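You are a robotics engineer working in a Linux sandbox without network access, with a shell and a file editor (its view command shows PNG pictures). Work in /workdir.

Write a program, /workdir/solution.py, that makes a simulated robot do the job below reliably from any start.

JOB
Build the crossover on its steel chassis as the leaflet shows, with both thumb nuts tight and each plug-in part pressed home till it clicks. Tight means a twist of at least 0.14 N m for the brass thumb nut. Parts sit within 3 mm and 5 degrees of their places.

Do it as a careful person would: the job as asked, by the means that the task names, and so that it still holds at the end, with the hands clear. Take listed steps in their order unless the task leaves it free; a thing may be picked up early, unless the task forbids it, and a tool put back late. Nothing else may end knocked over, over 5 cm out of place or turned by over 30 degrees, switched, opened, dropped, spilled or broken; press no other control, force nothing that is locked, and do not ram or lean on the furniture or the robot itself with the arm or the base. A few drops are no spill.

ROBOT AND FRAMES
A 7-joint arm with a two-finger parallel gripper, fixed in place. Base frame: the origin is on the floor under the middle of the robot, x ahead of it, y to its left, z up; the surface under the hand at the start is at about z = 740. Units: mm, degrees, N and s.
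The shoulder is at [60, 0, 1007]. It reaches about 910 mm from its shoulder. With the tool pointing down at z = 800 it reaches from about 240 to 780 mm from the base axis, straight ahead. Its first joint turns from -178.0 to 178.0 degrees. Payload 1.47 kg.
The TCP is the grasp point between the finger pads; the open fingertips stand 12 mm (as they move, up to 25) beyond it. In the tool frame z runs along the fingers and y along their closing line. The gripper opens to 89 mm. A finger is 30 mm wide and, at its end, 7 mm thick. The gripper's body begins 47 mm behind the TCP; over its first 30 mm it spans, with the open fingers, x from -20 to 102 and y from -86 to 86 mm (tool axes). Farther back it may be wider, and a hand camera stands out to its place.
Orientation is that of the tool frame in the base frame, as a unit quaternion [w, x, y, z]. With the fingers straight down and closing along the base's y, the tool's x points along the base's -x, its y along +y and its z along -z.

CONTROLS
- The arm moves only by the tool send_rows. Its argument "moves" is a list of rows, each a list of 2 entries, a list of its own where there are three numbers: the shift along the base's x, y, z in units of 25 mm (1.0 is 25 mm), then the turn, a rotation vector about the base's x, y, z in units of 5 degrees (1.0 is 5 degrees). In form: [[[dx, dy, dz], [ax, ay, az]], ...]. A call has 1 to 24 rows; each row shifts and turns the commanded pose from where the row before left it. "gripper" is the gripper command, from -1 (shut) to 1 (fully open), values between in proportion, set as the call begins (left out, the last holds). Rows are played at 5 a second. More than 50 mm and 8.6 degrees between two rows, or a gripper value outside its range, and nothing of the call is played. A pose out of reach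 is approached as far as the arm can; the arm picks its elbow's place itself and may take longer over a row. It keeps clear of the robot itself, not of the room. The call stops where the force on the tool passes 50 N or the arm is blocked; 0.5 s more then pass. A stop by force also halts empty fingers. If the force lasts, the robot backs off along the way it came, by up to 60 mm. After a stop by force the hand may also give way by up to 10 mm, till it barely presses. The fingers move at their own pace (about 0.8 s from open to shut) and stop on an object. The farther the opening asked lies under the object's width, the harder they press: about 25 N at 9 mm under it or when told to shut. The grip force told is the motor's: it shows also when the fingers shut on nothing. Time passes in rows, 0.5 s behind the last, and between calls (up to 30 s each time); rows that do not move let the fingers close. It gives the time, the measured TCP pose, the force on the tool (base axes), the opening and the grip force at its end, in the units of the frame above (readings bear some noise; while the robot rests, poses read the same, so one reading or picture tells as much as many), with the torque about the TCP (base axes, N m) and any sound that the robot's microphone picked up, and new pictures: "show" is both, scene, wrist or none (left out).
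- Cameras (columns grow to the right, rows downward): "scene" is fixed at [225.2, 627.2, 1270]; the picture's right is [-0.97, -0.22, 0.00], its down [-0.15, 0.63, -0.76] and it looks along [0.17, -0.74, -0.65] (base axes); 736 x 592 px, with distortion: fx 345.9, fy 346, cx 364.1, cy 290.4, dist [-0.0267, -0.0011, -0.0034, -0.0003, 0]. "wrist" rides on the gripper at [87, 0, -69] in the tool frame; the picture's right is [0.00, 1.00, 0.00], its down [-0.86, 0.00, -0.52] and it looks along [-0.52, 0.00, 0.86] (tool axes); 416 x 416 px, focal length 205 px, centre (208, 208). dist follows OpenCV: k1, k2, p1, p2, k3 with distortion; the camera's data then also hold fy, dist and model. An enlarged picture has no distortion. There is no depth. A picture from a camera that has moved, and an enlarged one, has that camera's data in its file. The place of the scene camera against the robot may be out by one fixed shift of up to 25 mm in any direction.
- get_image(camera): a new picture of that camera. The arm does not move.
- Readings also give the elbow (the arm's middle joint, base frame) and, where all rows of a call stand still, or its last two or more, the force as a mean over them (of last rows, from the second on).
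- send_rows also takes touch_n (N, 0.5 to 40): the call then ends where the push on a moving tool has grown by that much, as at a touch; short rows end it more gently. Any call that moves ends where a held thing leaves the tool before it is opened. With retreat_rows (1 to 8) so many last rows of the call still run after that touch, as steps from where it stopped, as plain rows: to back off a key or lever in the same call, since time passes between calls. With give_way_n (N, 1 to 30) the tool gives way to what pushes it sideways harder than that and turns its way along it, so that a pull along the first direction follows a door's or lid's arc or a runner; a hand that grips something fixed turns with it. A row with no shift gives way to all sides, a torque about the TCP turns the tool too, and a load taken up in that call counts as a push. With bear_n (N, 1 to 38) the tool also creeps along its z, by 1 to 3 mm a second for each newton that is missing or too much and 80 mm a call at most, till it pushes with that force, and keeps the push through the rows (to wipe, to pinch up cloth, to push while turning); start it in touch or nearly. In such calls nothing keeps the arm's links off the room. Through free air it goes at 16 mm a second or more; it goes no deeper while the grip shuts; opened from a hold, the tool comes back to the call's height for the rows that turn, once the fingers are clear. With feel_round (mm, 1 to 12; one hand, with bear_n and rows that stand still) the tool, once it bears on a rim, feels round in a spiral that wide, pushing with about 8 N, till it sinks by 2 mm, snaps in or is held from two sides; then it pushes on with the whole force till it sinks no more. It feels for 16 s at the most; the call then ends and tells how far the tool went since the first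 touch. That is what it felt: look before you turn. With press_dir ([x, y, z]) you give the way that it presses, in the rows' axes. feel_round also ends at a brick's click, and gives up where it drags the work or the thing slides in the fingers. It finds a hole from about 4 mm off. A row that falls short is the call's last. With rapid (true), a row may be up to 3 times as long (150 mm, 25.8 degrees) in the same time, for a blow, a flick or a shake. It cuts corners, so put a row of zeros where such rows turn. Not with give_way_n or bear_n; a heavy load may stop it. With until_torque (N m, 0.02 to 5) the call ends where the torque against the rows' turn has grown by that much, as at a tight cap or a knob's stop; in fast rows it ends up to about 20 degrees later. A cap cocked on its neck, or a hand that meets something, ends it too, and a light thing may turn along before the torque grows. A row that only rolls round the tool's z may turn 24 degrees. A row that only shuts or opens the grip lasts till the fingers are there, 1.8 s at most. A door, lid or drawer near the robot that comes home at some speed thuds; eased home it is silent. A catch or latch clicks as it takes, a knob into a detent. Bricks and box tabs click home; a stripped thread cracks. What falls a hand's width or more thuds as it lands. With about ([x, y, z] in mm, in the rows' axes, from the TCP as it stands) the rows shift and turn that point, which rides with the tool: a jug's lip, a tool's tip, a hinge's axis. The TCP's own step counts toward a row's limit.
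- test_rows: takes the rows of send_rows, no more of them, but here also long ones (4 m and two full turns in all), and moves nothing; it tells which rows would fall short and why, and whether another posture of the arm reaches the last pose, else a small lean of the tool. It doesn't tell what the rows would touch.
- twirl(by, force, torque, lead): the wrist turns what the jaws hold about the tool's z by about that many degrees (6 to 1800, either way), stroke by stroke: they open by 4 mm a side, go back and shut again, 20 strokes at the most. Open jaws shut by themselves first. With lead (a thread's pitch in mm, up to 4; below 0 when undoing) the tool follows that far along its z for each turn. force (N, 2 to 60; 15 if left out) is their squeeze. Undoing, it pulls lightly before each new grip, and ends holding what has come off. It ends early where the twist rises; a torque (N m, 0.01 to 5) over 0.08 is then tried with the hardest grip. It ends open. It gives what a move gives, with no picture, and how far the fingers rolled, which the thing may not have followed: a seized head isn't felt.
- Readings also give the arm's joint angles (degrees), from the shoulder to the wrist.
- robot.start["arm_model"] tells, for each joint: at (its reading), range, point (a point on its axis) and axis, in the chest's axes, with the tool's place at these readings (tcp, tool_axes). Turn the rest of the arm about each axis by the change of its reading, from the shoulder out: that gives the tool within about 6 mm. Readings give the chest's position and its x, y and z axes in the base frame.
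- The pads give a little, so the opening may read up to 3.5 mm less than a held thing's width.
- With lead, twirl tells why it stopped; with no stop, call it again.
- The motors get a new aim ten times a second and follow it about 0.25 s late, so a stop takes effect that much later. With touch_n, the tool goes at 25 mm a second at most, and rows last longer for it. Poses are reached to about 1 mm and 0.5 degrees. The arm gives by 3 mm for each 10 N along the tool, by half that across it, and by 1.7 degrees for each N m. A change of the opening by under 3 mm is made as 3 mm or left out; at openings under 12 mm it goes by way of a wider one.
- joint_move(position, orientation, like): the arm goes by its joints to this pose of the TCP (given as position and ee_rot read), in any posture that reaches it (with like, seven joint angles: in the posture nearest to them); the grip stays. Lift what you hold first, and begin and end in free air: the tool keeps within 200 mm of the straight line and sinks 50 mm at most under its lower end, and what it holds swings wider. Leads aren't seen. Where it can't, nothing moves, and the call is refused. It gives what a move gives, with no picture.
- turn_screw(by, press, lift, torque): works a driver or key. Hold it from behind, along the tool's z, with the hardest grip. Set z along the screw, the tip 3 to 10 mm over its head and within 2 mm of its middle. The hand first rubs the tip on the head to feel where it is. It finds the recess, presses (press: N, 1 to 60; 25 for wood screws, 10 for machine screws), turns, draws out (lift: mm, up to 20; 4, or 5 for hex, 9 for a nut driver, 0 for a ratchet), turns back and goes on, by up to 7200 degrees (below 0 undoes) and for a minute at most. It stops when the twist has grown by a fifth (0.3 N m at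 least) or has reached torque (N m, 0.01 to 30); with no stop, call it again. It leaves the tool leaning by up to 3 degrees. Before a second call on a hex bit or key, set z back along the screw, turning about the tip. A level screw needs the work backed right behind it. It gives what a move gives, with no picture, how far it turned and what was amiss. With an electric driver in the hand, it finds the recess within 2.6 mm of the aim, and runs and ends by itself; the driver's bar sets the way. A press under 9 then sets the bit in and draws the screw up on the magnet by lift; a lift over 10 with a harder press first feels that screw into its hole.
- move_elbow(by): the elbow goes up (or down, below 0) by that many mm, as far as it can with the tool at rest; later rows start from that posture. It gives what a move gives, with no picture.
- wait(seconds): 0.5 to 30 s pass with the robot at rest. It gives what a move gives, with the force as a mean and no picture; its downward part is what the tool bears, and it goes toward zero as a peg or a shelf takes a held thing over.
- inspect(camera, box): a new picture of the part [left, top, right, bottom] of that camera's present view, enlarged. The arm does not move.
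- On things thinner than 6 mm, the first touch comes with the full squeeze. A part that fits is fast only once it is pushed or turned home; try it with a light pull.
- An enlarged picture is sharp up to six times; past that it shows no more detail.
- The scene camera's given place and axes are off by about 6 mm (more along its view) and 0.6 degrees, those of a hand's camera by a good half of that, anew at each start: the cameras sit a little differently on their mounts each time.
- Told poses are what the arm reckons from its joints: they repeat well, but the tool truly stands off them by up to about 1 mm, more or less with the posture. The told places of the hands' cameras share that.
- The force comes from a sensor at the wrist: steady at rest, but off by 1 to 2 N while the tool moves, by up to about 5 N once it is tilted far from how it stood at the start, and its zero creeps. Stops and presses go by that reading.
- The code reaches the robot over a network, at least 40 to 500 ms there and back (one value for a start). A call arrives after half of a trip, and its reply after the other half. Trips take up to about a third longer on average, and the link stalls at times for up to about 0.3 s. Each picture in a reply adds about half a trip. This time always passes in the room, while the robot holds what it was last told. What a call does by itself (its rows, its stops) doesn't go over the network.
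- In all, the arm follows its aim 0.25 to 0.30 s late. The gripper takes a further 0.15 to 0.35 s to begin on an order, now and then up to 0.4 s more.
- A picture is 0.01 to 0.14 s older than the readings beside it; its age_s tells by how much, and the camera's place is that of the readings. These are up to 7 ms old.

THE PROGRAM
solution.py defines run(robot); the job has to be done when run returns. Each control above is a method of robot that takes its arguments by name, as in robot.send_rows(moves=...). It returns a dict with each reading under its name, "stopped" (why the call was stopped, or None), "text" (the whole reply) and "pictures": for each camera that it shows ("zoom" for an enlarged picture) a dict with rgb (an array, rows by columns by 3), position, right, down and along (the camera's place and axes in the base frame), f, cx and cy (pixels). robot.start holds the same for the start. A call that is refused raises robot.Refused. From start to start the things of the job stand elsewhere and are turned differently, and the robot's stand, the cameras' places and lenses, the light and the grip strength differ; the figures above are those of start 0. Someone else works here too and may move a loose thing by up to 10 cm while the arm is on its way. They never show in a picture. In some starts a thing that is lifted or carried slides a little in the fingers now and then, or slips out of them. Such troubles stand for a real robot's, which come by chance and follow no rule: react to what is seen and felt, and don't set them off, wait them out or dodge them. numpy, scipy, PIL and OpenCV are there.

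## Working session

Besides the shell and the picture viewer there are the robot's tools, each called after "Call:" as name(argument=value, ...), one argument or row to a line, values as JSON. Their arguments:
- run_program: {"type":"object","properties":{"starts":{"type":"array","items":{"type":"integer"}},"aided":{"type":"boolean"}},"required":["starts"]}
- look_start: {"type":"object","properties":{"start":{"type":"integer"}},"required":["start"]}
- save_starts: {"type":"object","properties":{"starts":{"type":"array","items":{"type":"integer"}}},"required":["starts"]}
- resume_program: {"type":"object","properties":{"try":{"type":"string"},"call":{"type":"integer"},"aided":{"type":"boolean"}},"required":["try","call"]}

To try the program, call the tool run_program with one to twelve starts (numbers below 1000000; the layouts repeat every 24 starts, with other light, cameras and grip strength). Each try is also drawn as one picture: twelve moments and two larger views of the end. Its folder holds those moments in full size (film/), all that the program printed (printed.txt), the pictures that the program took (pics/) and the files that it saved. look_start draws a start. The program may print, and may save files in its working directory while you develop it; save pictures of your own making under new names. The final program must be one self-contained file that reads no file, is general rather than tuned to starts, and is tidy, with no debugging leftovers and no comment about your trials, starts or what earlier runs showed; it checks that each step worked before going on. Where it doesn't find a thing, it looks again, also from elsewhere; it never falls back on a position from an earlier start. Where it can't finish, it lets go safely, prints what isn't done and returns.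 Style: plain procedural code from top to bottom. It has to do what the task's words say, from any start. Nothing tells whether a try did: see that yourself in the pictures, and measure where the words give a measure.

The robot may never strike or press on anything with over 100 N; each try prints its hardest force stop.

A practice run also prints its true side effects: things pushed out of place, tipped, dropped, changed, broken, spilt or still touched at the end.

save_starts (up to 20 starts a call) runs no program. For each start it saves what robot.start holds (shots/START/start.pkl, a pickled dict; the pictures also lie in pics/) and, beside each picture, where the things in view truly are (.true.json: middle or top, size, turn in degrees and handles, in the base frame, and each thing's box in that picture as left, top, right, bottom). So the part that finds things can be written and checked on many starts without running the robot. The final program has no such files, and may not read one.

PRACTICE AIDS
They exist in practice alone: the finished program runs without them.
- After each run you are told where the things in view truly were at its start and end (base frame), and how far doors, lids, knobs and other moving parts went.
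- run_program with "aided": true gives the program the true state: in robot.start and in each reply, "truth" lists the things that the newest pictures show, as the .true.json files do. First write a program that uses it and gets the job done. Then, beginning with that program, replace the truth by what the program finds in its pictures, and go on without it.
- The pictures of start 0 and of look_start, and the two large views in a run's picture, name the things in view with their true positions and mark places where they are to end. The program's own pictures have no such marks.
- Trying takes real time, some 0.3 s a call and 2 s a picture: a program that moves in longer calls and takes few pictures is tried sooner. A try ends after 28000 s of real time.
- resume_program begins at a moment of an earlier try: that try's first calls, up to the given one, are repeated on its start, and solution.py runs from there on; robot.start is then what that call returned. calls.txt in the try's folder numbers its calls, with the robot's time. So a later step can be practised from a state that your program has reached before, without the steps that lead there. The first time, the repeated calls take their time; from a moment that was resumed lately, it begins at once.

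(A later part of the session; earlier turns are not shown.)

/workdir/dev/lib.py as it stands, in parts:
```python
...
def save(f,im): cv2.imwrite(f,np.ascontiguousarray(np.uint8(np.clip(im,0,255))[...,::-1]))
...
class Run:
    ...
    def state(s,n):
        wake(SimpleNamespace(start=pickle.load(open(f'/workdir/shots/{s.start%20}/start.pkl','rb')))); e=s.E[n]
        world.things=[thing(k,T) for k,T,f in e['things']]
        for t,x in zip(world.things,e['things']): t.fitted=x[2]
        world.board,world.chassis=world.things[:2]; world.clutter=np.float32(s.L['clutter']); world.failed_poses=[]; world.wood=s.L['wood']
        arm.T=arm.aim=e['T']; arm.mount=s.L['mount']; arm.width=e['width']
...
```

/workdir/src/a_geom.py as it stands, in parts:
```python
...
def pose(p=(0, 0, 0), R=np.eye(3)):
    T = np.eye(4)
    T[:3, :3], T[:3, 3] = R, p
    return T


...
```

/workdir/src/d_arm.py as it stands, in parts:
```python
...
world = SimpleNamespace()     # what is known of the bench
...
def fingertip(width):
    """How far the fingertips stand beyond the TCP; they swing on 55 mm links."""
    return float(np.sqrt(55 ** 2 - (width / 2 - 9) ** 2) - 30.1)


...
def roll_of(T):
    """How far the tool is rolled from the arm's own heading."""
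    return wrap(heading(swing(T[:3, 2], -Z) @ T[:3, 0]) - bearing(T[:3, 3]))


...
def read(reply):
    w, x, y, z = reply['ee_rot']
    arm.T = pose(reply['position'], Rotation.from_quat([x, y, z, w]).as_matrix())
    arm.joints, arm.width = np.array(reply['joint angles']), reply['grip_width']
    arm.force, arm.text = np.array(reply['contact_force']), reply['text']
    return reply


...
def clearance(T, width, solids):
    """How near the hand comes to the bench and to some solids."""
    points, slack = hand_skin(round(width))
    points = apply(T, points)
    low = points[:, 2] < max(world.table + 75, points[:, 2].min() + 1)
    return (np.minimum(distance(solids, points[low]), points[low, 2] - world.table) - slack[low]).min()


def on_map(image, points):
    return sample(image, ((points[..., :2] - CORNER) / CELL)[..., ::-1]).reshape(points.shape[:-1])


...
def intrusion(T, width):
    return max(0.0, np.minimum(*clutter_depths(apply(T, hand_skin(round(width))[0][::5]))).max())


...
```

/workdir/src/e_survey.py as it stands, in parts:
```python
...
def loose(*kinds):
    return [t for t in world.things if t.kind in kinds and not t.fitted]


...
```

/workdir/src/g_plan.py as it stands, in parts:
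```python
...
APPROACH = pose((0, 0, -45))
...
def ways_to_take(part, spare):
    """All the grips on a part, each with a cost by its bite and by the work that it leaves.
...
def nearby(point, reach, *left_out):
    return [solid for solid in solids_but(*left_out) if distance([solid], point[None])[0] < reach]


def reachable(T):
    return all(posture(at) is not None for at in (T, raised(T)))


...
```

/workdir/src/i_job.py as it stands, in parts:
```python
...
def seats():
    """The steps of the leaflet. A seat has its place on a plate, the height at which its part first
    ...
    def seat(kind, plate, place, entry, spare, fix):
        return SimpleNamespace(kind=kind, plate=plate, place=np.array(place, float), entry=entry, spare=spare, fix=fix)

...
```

Call:
run_program(
  starts=[27,36,52,56,57,62,63,64,65,67,48,54],
)

```text
start 27: the program ran to its end; ended at 1442 s after 770 calls; force stops 0; side effects: none; picture: runs/017_start27/film.png
truly, at the start (base frame, mm): crossover chassis middle [615.0, 236.0, 770.0], turned 90.0 degrees; nylon spacer middle [496.0, 468.0, 746.0], turned 179.0 degrees; nylon spacer middle [399.0, 557.0, 746.0], turned -55.0 degrees; circuit board middle [641.0, 516.0, 772.0], turned 67.0 degrees; large copper coil middle [763.0, 8.0, 760.0], turned 175.0 degrees; small copper coil middle [794.0, -75.0, 755.0], turned -28.0 degrees; brass thumb nut middle [762.0, -187.0, 750.0], turned -178.0 degrees; brass thumb nut middle [555.0, -179.0, 754.0], turned 132.0 degrees; can capacitor middle [696.0, 79.0, 757.0], turned 51.0 degrees; can capacitor middle [564.0, -10.0, 758.0], turned -48.0 degrees; film capacitor middle [631.0, -19.0, 757.0], turned -83.0 degrees; film capacitor middle [625.0, -145.0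, 760.0], turned -90.0 degrees; ceramic resistor middle [541.0, -75.0, 754.0], turned 172.0 degrees; ceramic resistor middle [612.0, -83.0, 754.0], turned 100.0 degrees; terminal plug middle [525.0, -130.0, 748.0], turned -113.0 degrees; component board middle [665.0, -60.0, 744.0], turned -90.0 degrees
truly, at the end (base frame, mm): crossover chassis middle [589.0, 224.0, 770.0], turned 82.0 degrees; circuit board middle [588.0, 225.0, 775.0], turned 82.0 degrees; large copper coil middle [555.0, 158.0, 779.0], turned -134.0 degrees; small copper coil middle [620.0, 296.0, 777.0], turned -124.0 degrees; brass thumb nut middle [554.0, 158.0, 798.0], turned 130.0 degrees; brass thumb nut middle [621.0, 295.0, 793.0], turned 70.0 degrees; can capacitor middle [549.0, 260.0, 787.0], turned -107.0 degrees; can capacitor middle [559.0, 303.0, 783.0], turned 162.0 degrees; film capacitor middle [541.0, 215.0, 781.0], turned -98.0 degrees; film capacitor middle [636.0, 242.0, 779.0], turned 82.0 degrees; ceramic resistor middle [602.0, 150.0, 777.0], turned -98.0 degrees; ceramic resistor middle [633.0, 150.0, 777.0], turned -98.0 degrees; terminal plug middle [630.0, 198.0, 778.0], turned -98.0 degrees; crossover leaflet middle [931.0, 254.0, 873.0], turned -88.0 degrees; component board middle [665.0, -60.0, 744.0], turned -90.0 degrees; circuit board rest middle [665.0, 510.0, 750.0], turned -90.0 degrees
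Setback: the red capacitor sits askew in the fingers.
The crossover is built.

start 36: the program ran to its end; ended at 1470 s after 795 calls; force stops 0; side effects: none; picture: runs/017_start36/film.png
truly, at the start (base frame, mm): crossover chassis middle [641.0, 72.0, 770.0], turned -85.0 degrees; nylon spacer middle [523.0, 397.0, 746.0], turned 69.0 degrees; nylon spacer middle [438.0, 416.0, 746.0], turned -61.0 degrees; nylon spacer middle [547.0, 293.0, 754.0], turned 129.0 degrees; nylon spacer middle [663.0, 246.0, 754.0], turned -123.0 degrees; circuit board middle [652.0, 373.0, 772.0], turned -15.0 degrees; large copper coil middle [756.0, -126.0, 760.0], turned -80.0 degrees; small copper coil middle [768.0, -243.0, 757.0], turned -48.0 degrees; brass thumb nut middle [774.0, -338.0, 750.0], turned 163.0 degrees; brass thumb nut middle [638.0, -328.0, 754.0], turned 129.0 degrees; can capacitor middle [680.0, -105.0, 761.0], turned -58.0 degrees; can capacitor middle [676.0, -170.0, 758.0], turned -3.0 degrees; film capacitor middle [524.0, -211.0, 753.0], turned -163.0 degrees; film capacitor middle [624.0, -260.0, 755.0], turned -60.0 degrees; ceramic resistor middle [590.0, -140.0, 757.0], turned -90.0 degrees; ceramic resistor middle [550.0, -139.0, 754.0], turned 87.0 degrees
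truly, at the end (base frame, mm): crossover chassis middle [641.0, 71.0, 770.0], turned -85.0 degrees; circuit board middle [642.0, 71.0, 775.0], turned -85.0 degrees; large copper coil middle [660.0, 143.0, 779.0], turned -163.0 degrees; small copper coil middle [627.0, -6.0, 777.0], turned 23.0 degrees; brass thumb nut middle [660.0, 143.0, 798.0], turned 145.0 degrees; brass thumb nut middle [626.0, -5.0, 793.0], turned 58.0 degrees; can capacitor middle [688.0, 45.0, 787.0], turned -120.0 degrees; can capacitor middle [688.0, 1.0, 783.0], turned -119.0 degrees; film capacitor middle [685.0, 91.0, 781.0], turned -85.0 degrees; film capacitor middle [599.0, 43.0, 779.0], turned 96.0 degrees; ceramic resistor middle [611.0, 140.0, 777.0], turned -85.0 degrees; ceramic resistor middle [581.0, 134.0, 777.0], turned -85.0 degrees; terminal plug middle [595.0, 87.0, 778.0], turned -85.0 degrees; circuit board rest middle [665.0, 360.0, 750.0], turned -90.0 degrees; crossover leaflet middle [921.0, 9.0, 873.0], turned -90.0 degrees; component board middle [665.0, -210.0, 744.0], turned -90.0 degrees
Setback: a move was cut short: stopped in row 4: the held thing left the tool; the commanded pose is now the measured one.
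Setback: the large coil is no longer there.
Setback: the large coil is not where it was.
Setback: a move was cut short: stopped in row 4: the held thing left the tool; the commanded pose is now the measured one.
Setback: a move was cut short: stopped in row 4: the held thing left the tool; the commanded pose is now the measured one.
The crossover is built.

start 52: the program ran to its end; ended at 1854 s after 934 calls; force stops 0; side effects: none; picture: runs/017_start52/film.png
truly, at the start (base frame, mm): crossover chassis middle [637.0, 168.0, 770.0], turned 98.0 degrees; nylon spacer middle [513.0, 455.0, 746.0], turned -131.0 degrees; nylon spacer middle [530.0, 388.0, 746.0], turned 134.0 degrees; nylon spacer middle [564.0, 432.0, 754.0], turned 19.0 degrees; circuit board middle [627.0, 493.0, 772.0], turned -23.0 degrees; large copper coil middle [754.0, -14.0, 760.0], turned 110.0 degrees; small copper coil middle [797.0, -98.0, 754.0], turned -75.0 degrees; brass thumb nut middle [783.0, -239.0, 749.0], turned -35.0 degrees; brass thumb nut middle [651.0, -245.0, 746.0], turned 66.0 degrees; can capacitor middle [802.0, -162.0, 757.0], turned -29.0 degrees; can capacitor middle [560.0, -196.0, 758.0], turned 53.0 degrees; film capacitor middle [630.0, -124.0, 757.0], turned -70.0 degrees; film capacitor middle [603.0, -195.0, 755.0], turned 58.0 degrees; ceramic resistor middle [566.0, -54.0, 754.0], turned 138.0 degrees; ceramic resistor middle [678.0, -129.0, 754.0], turned 78.0 degrees; terminal plug middle [549.0, -117.0, 756.0], turned -129.0 degrees
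truly, at the end (base frame, mm): crossover chassis middle [637.0, 168.0, 770.0], turned 98.0 degrees; nylon spacer middle [562.0, 263.0, 757.0], turned 75.0 degrees; circuit board middle [637.0, 169.0, 775.0], turned 99.0 degrees; large copper coil middle [623.0, 95.0, 779.0], turned 178.0 degrees; small copper coil middle [647.0, 247.0, 777.0], turned -143.0 degrees; brass thumb nut middle [647.0, 246.0, 793.0], turned 102.0 degrees; brass thumb nut middle [622.0, 95.0, 798.0], turned -32.0 degrees; can capacitor middle [589.0, 192.0, 787.0], turned 12.0 degrees; can capacitor middle [586.0, 236.0, 783.0], turned 53.0 degrees; film capacitor middle [595.0, 146.0, 781.0], turned -81.0 degrees; film capacitor middle [678.0, 199.0, 779.0], turned -82.0 degrees; ceramic resistor middle [671.0, 101.0, 777.0], turned -81.0 degrees; ceramic resistor middle [701.0, 110.0, 777.0], turned -81.0 degrees; terminal plug middle [684.0, 156.0, 778.0], turned 99.0 degrees; crossover leaflet middle [943.0, 106.0, 873.0], turned -89.0 degrees; component board middle [665.0, -110.0, 744.0], turned -90.0 degrees
Setback: the nut sits askew in the fingers.
Setback: the terminal plug sits askew in the fingers.
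Setback: the terminal plug sits askew in the fingers.
The crossover is built.

start 56: the program ran to its end; ended at 1741 s after 968 calls; force stops 0; side effects: none; picture: runs/017_start56/film.png
truly, at the start (base frame, mm): crossover chassis middle [737.0, 175.0, 770.0], turned -87.0 degrees; nylon spacer middle [541.0, 483.0, 746.0], turned 146.0 degrees; nylon spacer middle [582.0, 354.0, 746.0], turned 163.0 degrees; nylon spacer middle [612.0, 269.0, 746.0], turned -90.0 degrees; circuit board middle [668.0, 512.0, 772.0], turned -165.0 degrees; large copper coil middle [709.0, -22.0, 760.0], turned 12.0 degrees; small copper coil middle [762.0, -127.0, 757.0], turned -143.0 degrees; brass thumb nut middle [849.0, -215.0, 751.0], turned -94.0 degrees; brass thumb nut middle [550.0, -241.0, 746.0], turned -115.0 degrees; can capacitor middle [776.0, 27.0, 757.0], turned 52.0 degrees; can capacitor middle [656.0, -129.0, 758.0], turned 7.0 degrees; film capacitor middle [658.0, -90.0, 757.0], turned 153.0 degrees; film capacitor middle [596.0, -146.0, 755.0], turned -92.0 degrees; ceramic resistor middle [717.0, -202.0, 754.0], turned -74.0 degrees; ceramic resistor middle [574.0, -46.0, 746.0], turned -73.0 degrees; terminal plug middle [612.0, -193.0, 756.0], turned 83.0 degrees
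truly, at the end (base frame, mm): crossover chassis middle [636.0, 159.0, 770.0], turned -88.0 degrees; circuit board middle [636.0, 160.0, 775.0], turned -88.0 degrees; large copper coil middle [659.0, 230.0, 779.0], turned -91.0 degrees; small copper coil middle [617.0, 84.0, 777.0], turned -55.0 degrees; brass thumb nut middle [617.0, 84.0, 793.0], turned 138.0 degrees; brass thumb nut middle [659.0, 230.0, 798.0], turned 142.0 degrees; can capacitor middle [681.0, 132.0, 787.0], turned 154.0 degrees; can capacitor middle [679.0, 88.0, 783.0], turned -143.0 degrees; film capacitor middle [681.0, 178.0, 781.0], turned -88.0 degrees; film capacitor middle [592.0, 134.0, 779.0], turned 92.0 degrees; ceramic resistor middle [609.0, 231.0, 777.0], turned -88.0 degrees; ceramic resistor middle [579.0, 226.0, 777.0], turned -88.0 degrees; terminal plug middle [590.0, 178.0, 778.0], turned -89.0 degrees; circuit board rest middle [715.0, 460.0, 750.0], turned -90.0 degrees; component board middle [715.0, -110.0, 744.0], turned -90.0 degrees; crossover leaflet middle [982.0, 233.0, 873.0], turned -91.0 degrees
Setback: the fingers met something at the spacer: stopped in row 12: the force on the tool changed by as much as was asked; the commanded pose now lies on the row's line, as far along as the tool got.
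Setback: the spacer sits askew in the fingers.
Setback: the spacer is not where it was.
Setback: the fingers did not close on the small coil as they should.
Setback: the small coil is not where it was.
Setback: the white resistor is no longer there.
The crossover is built.

start 57: the program ran to its end; ended at 1530 s after 769 calls; force stops 0; side effects: none; picture: runs/017_start57/film.png
truly, at the start (base frame, mm): crossover chassis middle [677.0, 132.0, 770.0], turned -93.0 degrees; nylon spacer middle [676.0, 516.0, 754.0], turned -30.0 degrees; nylon spacer middle [532.0, 533.0, 746.0], turned 53.0 degrees; nylon spacer middle [563.0, 365.0, 754.0], turned -11.0 degrees; nylon spacer middle [552.0, 243.0, 746.0], turned -10.0 degrees; circuit board middle [678.0, 385.0, 772.0], turned 7.0 degrees; large copper coil middle [701.0, -70.0, 760.0], turned -125.0 degrees; small copper coil middle [791.0, -160.0, 756.0], turned -127.0 degrees; brass thumb nut middle [714.0, -199.0, 754.0], turned -105.0 degrees; brass thumb nut middle [649.0, -275.0, 754.0], turned -15.0 degrees; can capacitor middle [783.0, -302.0, 753.0], turned -138.0 degrees; can capacitor middle [648.0, -139.0, 758.0], turned -44.0 degrees; film capacitor middle [549.0, -146.0, 757.0], turned 168.0 degrees; film capacitor middle [614.0, -212.0, 755.0], turned -15.0 degrees; ceramic resistor middle [590.0, -90.0, 757.0], turned -90.0 degrees; ceramic resistor middle [665.0, -202.0, 754.0], turned 180.0 degrees
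truly, at the end (base frame, mm): crossover chassis middle [625.0, 118.0, 770.0], turned -110.0 degrees; nylon spacer middle [533.0, 38.0, 757.0], turned -13.0 degrees; circuit board middle [624.0, 117.0, 775.0], turned -110.0 degrees; large copper coil middle [671.0, 175.0, 779.0], turned 125.0 degrees; small copper coil middle [579.0, 54.0, 777.0], turned -51.0 degrees; brass thumb nut middle [579.0, 55.0, 793.0], turned -63.0 degrees; brass thumb nut middle [672.0, 175.0, 798.0], turned 1.0 degrees; can capacitor middle [656.0, 74.0, 787.0], turned 89.0 degrees; can capacitor middle [637.0, 34.0, 783.0], turned -142.0 degrees; film capacitor middle [672.0, 117.0, 781.0], turned 71.0 degrees; film capacitor middle [574.0, 110.0, 779.0], turned 70.0 degrees; ceramic resistor middle [626.0, 193.0, 777.0], turned -109.0 degrees; ceramic resistor middle [596.0, 200.0, 777.0], turned 70.0 degrees; terminal plug middle [589.0, 151.0, 778.0], turned 70.0 degrees; circuit board rest middle [665.0, 410.0, 750.0], turned -90.0 degrees; crossover leaflet middle [918.0, 168.0, 873.0], turned -90.0 degrees
Setback: there is no place to look from.
Setback: there is no place to look from.
The crossover is built.

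start 62: the program ran to its end; ended at 1495 s after 764 calls; force stops 0; side effects: none; picture: runs/017_start62/film.png
truly, at the start (base frame, mm): crossover chassis middle [665.0, 120.0, 770.0], turned -90.0 degrees; nylon spacer middle [464.0, 396.0, 746.0], turned -64.0 degrees; nylon spacer middle [625.0, 286.0, 754.0], turned -81.0 degrees; nylon spacer middle [547.0, 220.0, 746.0], turned 102.0 degrees; circuit board middle [671.0, 411.0, 772.0], turned 143.0 degrees; large copper coil middle [772.0, -48.0, 760.0], turned 166.0 degrees; small copper coil middle [767.0, -213.0, 757.0], turned -152.0 degrees; brass thumb nut middle [775.0, -268.0, 754.0], turned 34.0 degrees; brass thumb nut middle [708.0, -287.0, 750.0], turned -17.0 degrees; can capacitor middle [758.0, -140.0, 761.0], turned 18.0 degrees; can capacitor middle [645.0, -140.0, 758.0], turned 7.0 degrees; film capacitor middle [660.0, -195.0, 762.0], turned -90.0 degrees; film capacitor middle [567.0, -209.0, 755.0], turned 120.0 degrees; ceramic resistor middle [562.0, -147.0, 754.0], turned -89.0 degrees; ceramic resistor middle [610.0, -230.0, 754.0], turned -70.0 degrees; terminal plug middle [522.0, -213.0, 748.0], turned -21.0 degrees
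truly, at the end (base frame, mm): crossover chassis middle [641.0, 118.0, 770.0], turned -100.0 degrees; nylon spacer middle [599.0, 232.0, 757.0], turned -167.0 degrees; circuit board middle [641.0, 119.0, 775.0], turned -100.0 degrees; large copper coil middle [677.0, 184.0, 779.0], turned 72.0 degrees; small copper coil middle [606.0, 48.0, 777.0], turned -73.0 degrees; brass thumb nut middle [606.0, 48.0, 793.0], turned 26.0 degrees; brass thumb nut middle [677.0, 183.0, 798.0], turned 92.0 degrees; can capacitor middle [679.0, 81.0, 787.0], turned -127.0 degrees; can capacitor middle [667.0, 39.0, 783.0], turned -36.0 degrees; film capacitor middle [688.0, 127.0, 781.0], turned 80.0 degrees; film capacitor middle [592.0, 103.0, 779.0], turned 80.0 degrees; ceramic resistor middle [629.0, 194.0, 777.0], turned 80.0 degrees; ceramic resistor middle [598.0, 195.0, 777.0], turned 80.0 degrees; terminal plug middle [600.0, 146.0, 778.0], turned 80.0 degrees; circuit board rest middle [682.0, 407.0, 750.0], turned -90.0 degrees; crossover leaflet middle [940.0, 119.0, 873.0], turned -87.0 degrees
The crossover is built.

start 63: the program ran to its end; ended at 1799 s after 868 calls; force stops 0; side effects: none; picture: runs/017_start63/film.png
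truly, at the start (base frame, mm): crossover chassis middle [721.0, 185.0, 770.0], turned -87.0 degrees; nylon spacer middle [482.0, 528.0, 746.0], turned -58.0 degrees; nylon spacer middle [507.0, 457.0, 746.0], turned 24.0 degrees; nylon spacer middle [574.0, 358.0, 746.0], turned 87.0 degrees; nylon spacer middle [590.0, 269.0, 746.0], turned -6.0 degrees; circuit board middle [695.0, 489.0, 772.0], turned -173.0 degrees; large copper coil middle [816.0, -6.0, 760.0], turned 148.0 degrees; small copper coil middle [775.0, -113.0, 757.0], turned 154.0 degrees; brass thumb nut middle [834.0, -177.0, 754.0], turned 129.0 degrees; brass thumb nut middle [646.0, -247.0, 746.0], turned 105.0 degrees; can capacitor middle [711.0, 4.0, 761.0], turned 56.0 degrees; can capacitor middle [735.0, -52.0, 758.0], turned 23.0 degrees; film capacitor middle [638.0, -192.0, 757.0], turned 88.0 degrees; film capacitor middle [671.0, -113.0, 755.0], turned 49.0 degrees; ceramic resistor middle [640.0, -40.0, 757.0], turned -90.0 degrees; ceramic resistor middle [599.0, -93.0, 754.0], turned 13.0 degrees
truly, at the end (base frame, mm): crossover chassis middle [646.0, 161.0, 770.0], turned -90.0 degrees; nylon spacer middle [586.0, 267.0, 757.0], turned -66.0 degrees; circuit board middle [646.0, 162.0, 775.0], turned -90.0 degrees; large copper coil middle [671.0, 232.0, 779.0], turned 47.0 degrees; small copper coil middle [624.0, 86.0, 777.0], turned -143.0 degrees; brass thumb nut middle [671.0, 231.0, 798.0], turned 122.0 degrees; brass thumb nut middle [623.0, 87.0, 793.0], turned 15.0 degrees; can capacitor middle [690.0, 131.0, 787.0], turned 23.0 degrees; can capacitor middle [685.0, 87.0, 783.0], turned -26.0 degrees; film capacitor middle [691.0, 177.0, 781.0], turned 90.0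 degrees; film capacitor middle [601.0, 138.0, 779.0], turned 90.0 degrees; ceramic resistor middle [622.0, 234.0, 777.0], turned -90.0 degrees; ceramic resistor middle [591.0, 230.0, 777.0], turned -90.0 degrees; terminal plug middle [601.0, 182.0, 778.0], turned 90.0 degrees; circuit board rest middle [715.0, 460.0, 750.0], turned -90.0 degrees; component board middle [715.0, -110.0, 744.0], turned -90.0 degrees
Setback: the fingers did not close on the spacer as they should.
Setback: the spacer is not where it was.
Setback: the fingers did not close on the terminal plug as they should.
The crossover is built.

start 64: the program ran to its end; ended at 1691 s after 825 calls; force stops 0; side effects: none; picture: runs/017_start64/film.png
truly, at the start (base frame, mm): crossover chassis middle [693.0, 70.0, 770.0], turned -90.0 degrees; nylon spacer middle [537.0, 306.0, 746.0], turned 12.0 degrees; nylon spacer middle [544.0, 219.0, 746.0], turned 110.0 degrees; circuit board middle [527.0, 376.0, 769.0], turned -16.0 degrees; large copper coil middle [740.0, -135.0, 760.0], turned -90.0 degrees; small copper coil middle [761.0, -300.0, 757.0], turned -83.0 degrees; brass thumb nut middle [793.0, -253.0, 750.0], turned -5.0 degrees; brass thumb nut middle [612.0, -349.0, 746.0], turned -16.0 degrees; can capacitor middle [638.0, -95.0, 761.0], turned 36.0 degrees; can capacitor middle [656.0, -190.0, 758.0], turned 5.0 degrees; film capacitor middle [532.0, -254.0, 754.0], turned 29.0 degrees; film capacitor middle [635.0, -149.0, 755.0], turned -122.0 degrees; ceramic resistor middle [614.0, -290.0, 754.0], turned 111.0 degrees; ceramic resistor middle [568.0, -169.0, 754.0], turned 45.0 degrees; terminal plug middle [675.0, -283.0, 756.0], turned -148.0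 degrees; component board middle [665.0, -210.0, 744.0], turned -90.0 degrees
truly, at the end (base frame, mm): crossover chassis middle [642.0, 67.0, 770.0], turned -91.0 degrees; circuit board middle [642.0, 68.0, 775.0], turned -91.0 degrees; large copper coil middle [668.0, 138.0, 779.0], turned 179.0 degrees; small copper coil middle [620.0, -7.0, 777.0], turned 0.0 degrees; brass thumb nut middle [619.0, -7.0, 793.0], turned -108.0 degrees; brass thumb nut middle [668.0, 137.0, 798.0], turned -118.0 degrees; can capacitor middle [686.0, 38.0, 787.0], turned -133.0 degrees; can capacitor middle [681.0, -6.0, 783.0], turned -147.0 degrees; film capacitor middle [687.0, 84.0, 781.0], turned -91.0 degrees; film capacitor middle [597.0, 45.0, 779.0], turned 89.0 degrees; ceramic resistor middle [619.0, 140.0, 777.0], turned -91.0 degrees; ceramic resistor middle [588.0, 137.0, 777.0], turned -91.0 degrees; terminal plug middle [597.0, 89.0, 778.0], turned -91.0 degrees; circuit board rest middle [665.0, 360.0, 750.0], turned -90.0 degrees; crossover leaflet middle [923.0, 142.0, 873.0], turned -97.0 degrees; component board middle [665.0, -210.0, 744.0], turned -90.0 degrees
Setback: the fingers did not close on the white resistor as they should.
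Setback: the white resistor is not where it was.
The crossover is built.

start 65: the program ran to its end; ended at 2821 s after 1477 calls; force stops 0; side effects: none; picture: runs/017_start65/film.png
truly, at the start (base frame, mm): crossover chassis middle [629.0, 184.0, 770.0], turned 11.0 degrees; nylon spacer middle [499.0, 396.0, 746.0], turned -169.0 degrees; nylon spacer middle [569.0, 585.0, 754.0], turned 135.0 degrees; nylon spacer middle [535.0, 358.0, 746.0], turned -92.0 degrees; circuit board middle [672.0, 422.0, 772.0], turned -162.0 degrees; large copper coil middle [674.0, -14.0, 760.0], turned -116.0 degrees; small copper coil middle [740.0, -115.0, 757.0], turned -90.0 degrees; brass thumb nut middle [795.0, -220.0, 748.0], turned -102.0 degrees; brass thumb nut middle [569.0, -239.0, 748.0], turned -148.0 degrees; can capacitor middle [775.0, -54.0, 761.0], turned 3.0 degrees; can capacitor middle [522.0, -114.0, 750.0], turned -83.0 degrees; film capacitor middle [525.0, -159.0, 753.0], turned -175.0 degrees; film capacitor middle [676.0, -97.0, 755.0], turned -105.0 degrees; ceramic resistor middle [546.0, -64.0, 754.0], turned 173.0 degrees; ceramic resistor middle [631.0, -172.0, 754.0], turned -93.0 degrees; terminal plug middle [668.0, -141.0, 756.0], turned -140.0 degrees
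truly, at the end (base frame, mm): crossover chassis middle [596.0, 177.0, 770.0], turned 16.0 degrees; circuit board middle [596.0, 177.0, 775.0], turned 16.0 degrees; large copper coil middle [522.0, 182.0, 779.0], turned -114.0 degrees; small copper coil middle [674.0, 177.0, 777.0], turned -59.0 degrees; brass thumb nut middle [674.0, 177.0, 793.0], turned -119.0 degrees; brass thumb nut middle [522.0, 181.0, 798.0], turned 109.0 degrees; can capacitor middle [612.0, 228.0, 787.0], turned -137.0 degrees; can capacitor middle [655.0, 236.0, 783.0], turned 93.0 degrees; film capacitor middle [568.0, 216.0, 781.0], turned 16.0 degrees; film capacitor middle [632.0, 141.0, 779.0], turned -163.0 degrees; ceramic resistor middle [533.0, 134.0, 777.0], turned 16.0 degrees; ceramic resistor middle [434.0, -160.0, 746.0], turned 0.0 degrees; terminal plug middle [668.0, -141.0, 756.0], turned -140.0 degrees; blue shorts middle [453.0, -392.0, 828.0], its own corners (two of the hem, then the upper outer ends) [[473.0, -348.0, 807.0], [324.0, -367.0, 765.0], [343.0, -462.0, 774.0], [486.0, -469.0, 764.0]], the middle of its top edge [386.0, -405.0, 780.0], 18% lying open; beige shorts middle [451.0, -383.0, 770.0], its own corners (two of the hem, then the upper outer ends) [[459.0, -338.0, 745.0], [327.0, -348.0, 745.0], [330.0, -452.0, 749.0], [479.0, -477.0, 746.0]], the middle of its top edge [373.0, -404.0, 745.0], 18% lying open; component board middle [665.0, -110.0, 744.0], turned -90.0 degrees
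Setback: the spacer sits askew in the fingers.
Setback: the fingers met something at the red capacitor: stopped in row 12: the force on the tool changed by as much as was asked; the commanded pose now lies on the row's line, as far along as the tool got.
Setback: the fingers did not close on the white resistor as they should.
Setback: the fingers met something at the white resistor: stopped in row 12: the force on the tool changed by as much as was asked; the commanded pose now lies on the row's line, as far along as the tool got.
Setback: the grey resistor cannot be set upright.
Setback: the grey resistor cannot be set upright.
Setback: the grey resistor cannot be set upright.
Setback: the grey resistor cannot be set upright.
Setback: that may not be the grey resistor.
Setback: the grey resistor cannot be set upright.
Setback: the grey resistor cannot be set upright.
Setback: the grey resistor cannot be set upright.
Setback: the grey resistor cannot be set upright.
Setback: that may not be the grey resistor.
Not done: grey resistor, terminal plug

start 67: the program ran to its end; ended at 1557 s after 825 calls; force stops 0; side effects: none; picture: runs/017_start67/film.png
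truly, at the start (base frame, mm): crossover chassis middle [762.0, 161.0, 770.0], turned 97.0 degrees; nylon spacer middle [529.0, 549.0, 746.0], turned 106.0 degrees; nylon spacer middle [517.0, 420.0, 746.0], turned -70.0 degrees; nylon spacer middle [693.0, 322.0, 749.0], turned -105.0 degrees; nylon spacer middle [592.0, 319.0, 746.0], turned -157.0 degrees; circuit board middle [656.0, 466.0, 769.0], turned 92.0 degrees; large copper coil middle [774.0, -45.0, 760.0], turned -96.0 degrees; small copper coil middle [841.0, -132.0, 756.0], turned 68.0 degrees; brass thumb nut middle [843.0, -219.0, 750.0], turned 52.0 degrees; brass thumb nut middle [688.0, -226.0, 754.0], turned 123.0 degrees; can capacitor middle [720.0, -30.0, 768.0], turned -90.0 degrees; can capacitor middle [517.0, -113.0, 750.0], turned 175.0 degrees; film capacitor middle [577.0, -172.0, 749.0], turned 87.0 degrees; film capacitor middle [697.0, -184.0, 755.0], turned -175.0 degrees; ceramic resistor middle [648.0, -59.0, 754.0], turned 51.0 degrees; ceramic resistor middle [706.0, -146.0, 754.0], turned 157.0 degrees
truly, at the end (base frame, mm): crossover chassis middle [640.0, 157.0, 770.0], turned 85.0 degrees; nylon spacer middle [589.0, 267.0, 757.0], turned -87.0 degrees; circuit board middle [639.0, 157.0, 775.0], turned 85.0 degrees; large copper coil middle [609.0, 89.0, 779.0], turned -30.0 degrees; small copper coil middle [667.0, 230.0, 777.0], turned 31.0 degrees; brass thumb nut middle [610.0, 89.0, 798.0], turned 60.0 degrees; brass thumb nut middle [668.0, 230.0, 793.0], turned 117.0 degrees; can capacitor middle [598.0, 190.0, 787.0], turned -80.0 degrees; can capacitor middle [605.0, 234.0, 783.0], turned -15.0 degrees; film capacitor middle [593.0, 144.0, 781.0],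 turned 85.0 degrees; film capacitor middle [686.0, 177.0, 779.0], turned -95.0 degrees; ceramic resistor middle [657.0, 83.0, 777.0], turned 85.0 degrees; ceramic resistor middle [689.0, 84.0, 777.0], turned 85.0 degrees; terminal plug middle [683.0, 133.0, 778.0], turned 85.0 degrees; component board middle [715.0, -110.0, 744.0], turned -90.0 degrees; crossover leaflet middle [995.0, 117.0, 873.0], turned -92.0 degrees
Setback: the white resistor is not where it was.
Setback: the grey resistor is no longer there.
The crossover is built.

start 48: the program ran to its end; ended at 1545 s after 866 calls; force stops 0; side effects: none; picture: runs/017_start48/film.png
truly, at the start (base frame, mm): crossover chassis middle [600.0, 127.0, 770.0], turned 11.0 degrees; nylon spacer middle [696.0, 490.0, 754.0], turned -6.0 degrees; nylon spacer middle [528.0, 266.0, 746.0], turned -168.0 degrees; circuit board middle [523.0, 415.0, 765.0], turned 16.0 degrees; large copper coil middle [766.0, -64.0, 760.0], turned 43.0 degrees; small copper coil middle [798.0, -175.0, 754.0], turned -166.0 degrees; brass thumb nut middle [724.0, -177.0, 754.0], turned 160.0 degrees; brass thumb nut middle [651.0, -292.0, 746.0], turned -123.0 degrees; can capacitor middle [584.0, 23.0, 753.0], turned -54.0 degrees; can capacitor middle [669.0, -243.0, 758.0], turned 76.0 degrees; film capacitor middle [594.0, -236.0, 757.0], turned 30.0 degrees; film capacitor middle [677.0, -146.0, 755.0], turned -161.0 degrees; ceramic resistor middle [574.0, -128.0, 754.0], turned -45.0 degrees; ceramic resistor middle [531.0, -216.0, 746.0], turned 102.0 degrees; terminal plug middle [571.0, -188.0, 756.0], turned -156.0 degrees; blue shorts middle [453.0, -443.0, 830.0], its own corners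 (two of the hem, then the upper outer ends) [[473.0, -399.0, 807.0], [324.0, -416.0, 765.0], [343.0, -512.0, 773.0], [486.0, -519.0, 764.0]], the middle of its top edge [385.0, -455.0, 780.0], 18% lying open
truly, at the end (base frame, mm): crossover chassis middle [601.0, 127.0, 770.0], turned 11.0 degrees; nylon spacer middle [486.0, 165.0, 757.0], turned 176.0 degrees; circuit board middle [601.0, 127.0, 775.0], turned 11.0 degrees; large copper coil middle [528.0, 138.0, 779.0], turned 68.0 degrees; small copper coil middle [679.0, 120.0, 777.0], turned -128.0 degrees; brass thumb nut middle [527.0, 138.0, 798.0], turned 154.0 degrees; brass thumb nut middle [678.0, 120.0, 793.0], turned 157.0 degrees; can capacitor middle [622.0, 176.0, 787.0], turned -116.0 degrees; can capacitor middle [666.0, 181.0, 783.0], turned 127.0 degrees; film capacitor middle [577.0, 168.0, 781.0], turned 11.0 degrees; film capacitor middle [634.0, 88.0, 779.0], turned 12.0 degrees; ceramic resistor middle [535.0, 89.0, 777.0], turned 11.0 degrees; ceramic resistor middle [546.0, 60.0, 777.0], turned 12.0 degrees; terminal plug middle [591.0, 79.0, 778.0], turned 11.0 degrees; component board middle [665.0, -160.0, 744.0], turned -90.0 degrees; crossover leaflet middle [937.0, 121.0, 873.0], turned -89.0 degrees
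Setback: the fingers did not close on the grey resistor as they should.
Setback: the terminal plug sits askew in the fingers.
The crossover is built.

start 54: the program ran to its end; ended at 1540 s after 819 calls; force stops 0; side effects: none; picture: runs/017_start54/film.png
truly, at the start (base frame, mm): crossover chassis middle [681.0, 219.0, 770.0], turned -92.0 degrees; nylon spacer middle [564.0, 327.0, 746.0], turned 53.0 degrees; circuit board middle [513.0, 496.0, 768.0], turned -130.0 degrees; large copper coil middle [740.0, 15.0, 760.0], turned -90.0 degrees; small copper coil middle [716.0, -52.0, 757.0], turned -31.0 degrees; brass thumb nut middle [775.0, -151.0, 754.0], turned -58.0 degrees; brass thumb nut middle [708.0, -114.0, 754.0], turned 65.0 degrees; can capacitor middle [670.0, 20.0, 768.0], turned -90.0 degrees; can capacitor middle [629.0, 4.0, 758.0], turned -13.0 degrees; film capacitor middle [641.0, -56.0, 757.0], turned -103.0 degrees; film capacitor middle [560.0, -4.0, 755.0], turned 130.0 degrees; ceramic resistor middle [595.0, -137.0, 754.0], turned 86.0 degrees; ceramic resistor middle [529.0, -78.0, 749.0], turned 88.0 degrees; terminal plug middle [530.0, -133.0, 748.0], turned -150.0 degrees; component board middle [665.0, -60.0, 744.0], turned -90.0 degrees; blue shorts middle [453.0, -343.0, 830.0], its own corners (two of the hem, then the upper outer ends) [[473.0, -299.0, 807.0], [324.0, -316.0, 765.0], [343.0, -412.0, 773.0], [486.0, -419.0, 764.0]], the middle of its top edge [385.0, -355.0, 780.0], 18% lying open
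truly, at the end (base frame, mm): crossover chassis middle [609.0, 213.0, 770.0], turned -100.0 degrees; circuit board middle [608.0, 214.0, 775.0], turned -100.0 degrees; large copper coil middle [645.0, 279.0, 779.0], turned 170.0 degrees; small copper coil middle [574.0, 144.0, 777.0], turned 14.0 degrees; brass thumb nut middle [574.0, 143.0, 793.0], turned -49.0 degrees; brass thumb nut middle [646.0, 278.0, 798.0], turned 68.0 degrees; can capacitor middle [646.0, 177.0, 787.0], turned -70.0 degrees; can capacitor middle [635.0, 134.0, 783.0], turned 2.0 degrees; film capacitor middle [655.0, 222.0, 781.0], turned -100.0 degrees; film capacitor middle [560.0, 198.0, 779.0], turned -100.0 degrees; ceramic resistor middle [597.0, 289.0, 777.0], turned 80.0 degrees; ceramic resistor middle [566.0, 290.0, 777.0], turned 80.0 degrees; terminal plug middle [567.0, 241.0, 778.0], turned -100.0 degrees; circuit board rest middle [665.0, 510.0, 750.0], turned -90.0 degrees; component board middle [665.0, -60.0, 744.0], turned -90.0 degrees; crossover leaflet middle [945.0, 209.0, 873.0], turned -90.0 degrees
Setback: the small coil is no longer there.
Setback: the small coil is not where it was.
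The crossover is built.
```

```bash
cd /workdir; grep '^\*' runs/017_start65/trace.txt | grep 'grey res' | cut -c1-170 | head -40; echo; grep '^\*' runs/017_start57/trace.txt | grep -B4 -A4 'no place' | cut -c1-170
```

```text
* 52 found ((board 0.30) (chassis 0.29) (parts mat 0.16) (board rest 0.13) (spacer 0.60) (red capacitor 0.53) (spacer 0.57) (spacer 0.54) (white resistor 0.53) (large coi
* 744 examine grey resistor 0.35 [630.3 -170.9 754.8] [1.00 -0.07 0.00] 0.38 pic[161, 162]
* 744 plan grey resistor [-1.00 0.07 -0.00] 25.8 False -0.00 12.8 0.00
* 748 hover grey resistor 0.38 [0.04 -0.44 0.00] pic[163]
* 750 grip grey resistor -0.10 [-0.17 -0.43 -0.62]
* 755 put grey resistor [431.9 -159.7 747.0] 0.48
* 762 examine grey resistor 0.47 [431.5 -159.9 747.7] [-0.02 -1.00 -0.05] 0.52 pic[164, 165]
* 762 plan grey resistor [-0.02 -1.00 -0.05] 26.4 False 3.4 22.4 2.96
* 766 hover grey resistor 0.49 [-0.07 0.61 -0.00] pic[166]
* 768 grip grey resistor 0.10 [-0.63 -0.05 0.27]
* 773 put grey resistor [432.2 -160.1 749.3] 2.80
* 780 examine grey resistor 0.53 [431.7 -159.7 745.9] [0.02 -1.00 -0.02] 0.58 pic[167, 168]
* 780 plan grey resistor [0.02 -1.00 -0.00] 26.3 False 0.00 24.5 0.00
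* 784 hover grey resistor 0.64 [0.46 0.18 0.00] pic[169]
* 786 grip grey resistor 0.10 [-0.46 0.28 0.30]
* 791 put grey resistor [432.2 -160.4 746.8] 0.27
* 798 examine grey resistor 0.47 [431.9 -160.4 746.2] [0.01 -1.00 -0.00] 0.51 pic[170, 171]
* 798 plan grey resistor [0.01 -1.00 -0.00] 26.3 False 0.00 23.9 0.00
* 802 hover grey resistor 0.64 [0.46 0.00 0.00] pic[172]
* 804 grip grey resistor -0.20 [-0.29 -0.04 0.20]
* 809 put grey resistor [432.0 -160.2 747.2] 0.60
* 816 examine grey resistor 0.50 [431.6 -160.0 746.4] [0.02 -1.00 0.02] 0.55 pic[173, 174]
* 816 plan grey resistor [0.02 -1.00 -0.00] 26.3 False -0.00 24.2 0.00
* 820 hover grey resistor 0.65 [0.35 -0.08 0.00] pic[175]
* 822 grip grey resistor 0.10 [-0.43 0.24 0.40]
* 827 put grey resistor [432.4 -160.2 746.8] 0.30
* 829 SETBACK the grey resistor cannot be set upright
* 834 examine grey resistor 0.58 [431.5 -160.2 746.4] [0.00 -1.00 -0.06] 0.63 pic[176, 177]
* 834 plan grey resistor [0.00 -1.00 -0.00] 26.3 False 0.00 23.5 0.00
* 838 hover grey resistor 0.64 [0.66 0.04 0.00] pic[178]
* 840 grip grey resistor 0.10 [-0.07 -0.23 0.20]
* 845 put grey resistor [432.4 -160.7 747.0] 0.43
* 852 examine grey resistor 0.52 [431.7 -160.2 746.2] [0.01 -1.00 -0.02] 0.57 pic[179, 180]
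* 852 plan grey resistor [0.01 -1.00 -0.00] 26.3 False 0.00 23.8 0.00
* 856 hover grey resistor 0.70 [0.38 0.17 0.00] pic[181]
* 858 grip grey resistor 0.10 [-0.32 -0.44 0.10]
* 863 put grey resistor [432.1 -159.9 747.0] 0.40
* 870 examine grey resistor 0.48 [432.3 -160.0 747.2] [0.00 -1.00 -0.07] 0.53 pic[182, 183]
* 870 plan grey resistor [0.00 -1.00 -0.07] 26.5 False -1.30 23.7 3.8
* 874 hover grey resistor 0.51 [0.71 0.13 0.00] pic[184]

* 176 hold spacer 0.85 [0.15 0.01 0.16] [-0.00 -0.36 -0.00] pic[34]
* 177 plate chassis 0.53 [0.17 -0.72 0.24] pic[35, 36]
* 179 down 0.81 [0.14 0.62] [-0.40 0.60 0.80]
* 183 home spacer 0.83 [0.28 -0.05 1.00] 0.03 pic[37]
* 185 SETBACK there is no place to look from
* 187 SETBACK there is no place to look from
* 191 sight board 0.52 0.52 0.21 [678.1 383.6 763.9] [1.23 0.85 0.57] 6.6 [-0.00 0.01 1.00] pic[38, 39]
* 195 hover board 0.73 [-0.73 0.55 -0.00] pic[40]
* 197 grip board -0.10 [0.20 -0.32 0.36]
* 202 put board [419.9 320.3 745.0] 0.65
```

```bash
cd /workdir; python3 - <<'E'
exec(open('/workdir/dev/lib.py').read())
R=Run('017_start65'); R.state(784); part=loose('grey resistor')[0]; seat=[s for s in seats() if s.kind=='grey resistor'][0]
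print(part.T, [(t.kind,t.T[:3,3].round()) for t in world.things if not t.fitted])
solids=nearby(part.T[:3,3],170); seen=set()
for p in ways_to_take(part,seat.spare):
    key=(tuple(p.T[:3,:3].round(2).ravel()),round(p.lean))
    if key in seen or p.cost>27: continue
    seen.add(key); op=p.width+10
    print('%.1f'%p.cost,p.direct,'lean %.0f w %.0f roll %.0f'%(p.lean,p.width,roll_of(p.T)),p.T[:3,2],reachable(p.T),reachable(p.T@APPROACH),'room %.1f'%clearance(p.T@pose(Z*(fingertip(p.width)-fingertip(op))),op,solids),'intr %.1f'%intrusion(p.T,op))
save('/tmp/m.png',cv2.resize(np.dstack([np.clip(128+world.clutter*3,0,255)]*3),None,fx=1.3,fy=1.3))
print(on_map(world.clutter,np.array([[[432,y] for y in range(-160,-300,-20)]],float)))
E
grep -E '^(\* )?(18[3-9]) ' runs/017_start57/trace.txt | cut -c1-200;  grep found runs/017_start57/trace.txt
```

```text
[[   1.      0.      0.02  431.7 ]
 [   0.02   -0.     -1.   -159.66]
 [  -0.      1.     -0.    746.5 ]
 [   0.      0.      0.      1.  ]] [('parts mat', array([ 661., -109.,  748.])), ('board rest', array([677., 464., 747.])), ('grey resistor', array([ 432., -160.,  747.])), ('terminal plug', array([ 667., -140.,  756.]))]
17.4 False lean 62 w 34 roll -64 [-0.    0.16 -0.99] True True room 1.9 intr 20.2
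17.4 False lean 62 w 34 roll -64 [-0.01  0.29 -0.96] True True room 1.7 intr 36.3
17.7 False lean -28 w 34 roll 117 [-0.02  0.88 -0.47] True True room 2.2 intr 112.6
17.8 False lean 62 w 34 roll -64 [-0.01  0.42 -0.91] True True room 2.1 intr 50.7
18.4 False lean -33 w 34 roll 117 [-0.02  0.71 -0.71] True True room 1.6 intr 47.6
19.1 False lean 57 w 34 roll -63 [-0.01  0.54 -0.84] True True room 2.0 intr 59.9
25.7 False lean -0 w 34 roll 114 [-0. -0. -1.] True True room 2.5 intr 0.0
25.7 False lean 0 w 34 roll -66 [-0. -0. -1.] True True room 2.5 intr 0.0
26.0 False lean 0 w 19 roll 24 [-0.  0. -1.] True True room 2.5 intr 0.0
26.0 False lean -0 w 19 roll -156 [-0.  0. -1.] True True room 2.5 intr 0.0
26.5 False lean -9 w 34 roll 115 [ 0.   -0.16 -0.99] True True room 2.8 intr 0.0
26.5 False lean -9 w 34 roll -66 [-0.    0.16 -0.99] True True room 2.8 intr 2.1
26.5 False lean 10 w 34 roll 114 [-0.    0.17 -0.98] True True room 2.6 intr 0.0
26.5 False lean 10 w 34 roll -66 [ 0.   -0.17 -0.98] True True room 2.6 intr 0.0
26.9 False lean -9 w 19 roll -155 [ 0.16  0.   -0.99] True True room 3.2 intr 0.0
26.9 False lean -9 w 19 roll 24 [-0.16 -0.   -0.99] True True room 3.2 intr 0.0
27.0 False lean 10 w 19 roll 25 [ 0.17  0.   -0.98] True True room 2.9 intr 0.0
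27.0 False lean 10 w 19 roll -156 [-0.17 -0.   -0.98] False False room 2.9 intr 0.0
[[-99.31 -80.25 -61.12 -42.03 -22.92  -3.82  17.19]]
* 183 home spacer 0.83 [0.28 -0.05 1.00] 0.03 pic[37]
184 290.7 joint_move {} p[811.0, -45.0, 844.8] f[-0.1, -0.3, 0.7] m[0.04, 0.01, 0.02] w88.8 j[-5, 57, 0, 55, 7, 54, -27] 
* 185 SETBACK there is no place to look from
186 291.9 send_rows {'moves': 1} p[811.5, -45.9, 845.2] f[-0.4, -0.3, 0.4] m[0.03, -0.04, 0.02] w88.8 j[-6, 57, 1, 55, 7, 54, -28] 
* 187 SETBACK there is no place to look from
188 294.6 joint_move {} p[633.6, 367.3, 903.8] f[-0.1, 0.1, 0.3] m[-0.01, -0.02, 0.01] w88.8 j[31, 48, 2, 56, -2, 75, -26] 
* 40 found ((board 0.27) (chassis 0.41) (parts mat 0.43) (board rest 0.21) (large coil 0.68) (nut 0.64) (spacer 0.63) (spacer 0.62) (spacer 0.62) (nut 0.56) (spacer 0.54) (blue can 0.53) (grey resistor 0.53) (terminal plug 0.53) (red capacitor 0.53) (yellow capacitor 0.52) (black can 0.47) (white resistor 0.58) (small coil 0.38)) {}
* 150 refused 2 [43.9 32.4 5.6 99.0 -73.7 18.2 86.4] [37.4 8.1 0.00 158.9 -10.1 -32.2 3.2] joint_move was refused: it found no way there; nothing moved
* 437 refused 2 [-22.4 48.4 3.7 75.1 -34.4 30.6 -127.5] [-8.0 -3.5 0.00 150.3 -88.2 50.6 139.3] joint_move was refused: it found no way there; nothing moved
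* 536 refused 2 [-3.4 20.2 0.40 113.8 -39.3 58.5 -56.5] [-4.0 4.7 0.00 142.7 -73.7 60.6 141.9] joint_move was refused: it found no way there; nothing moved
```

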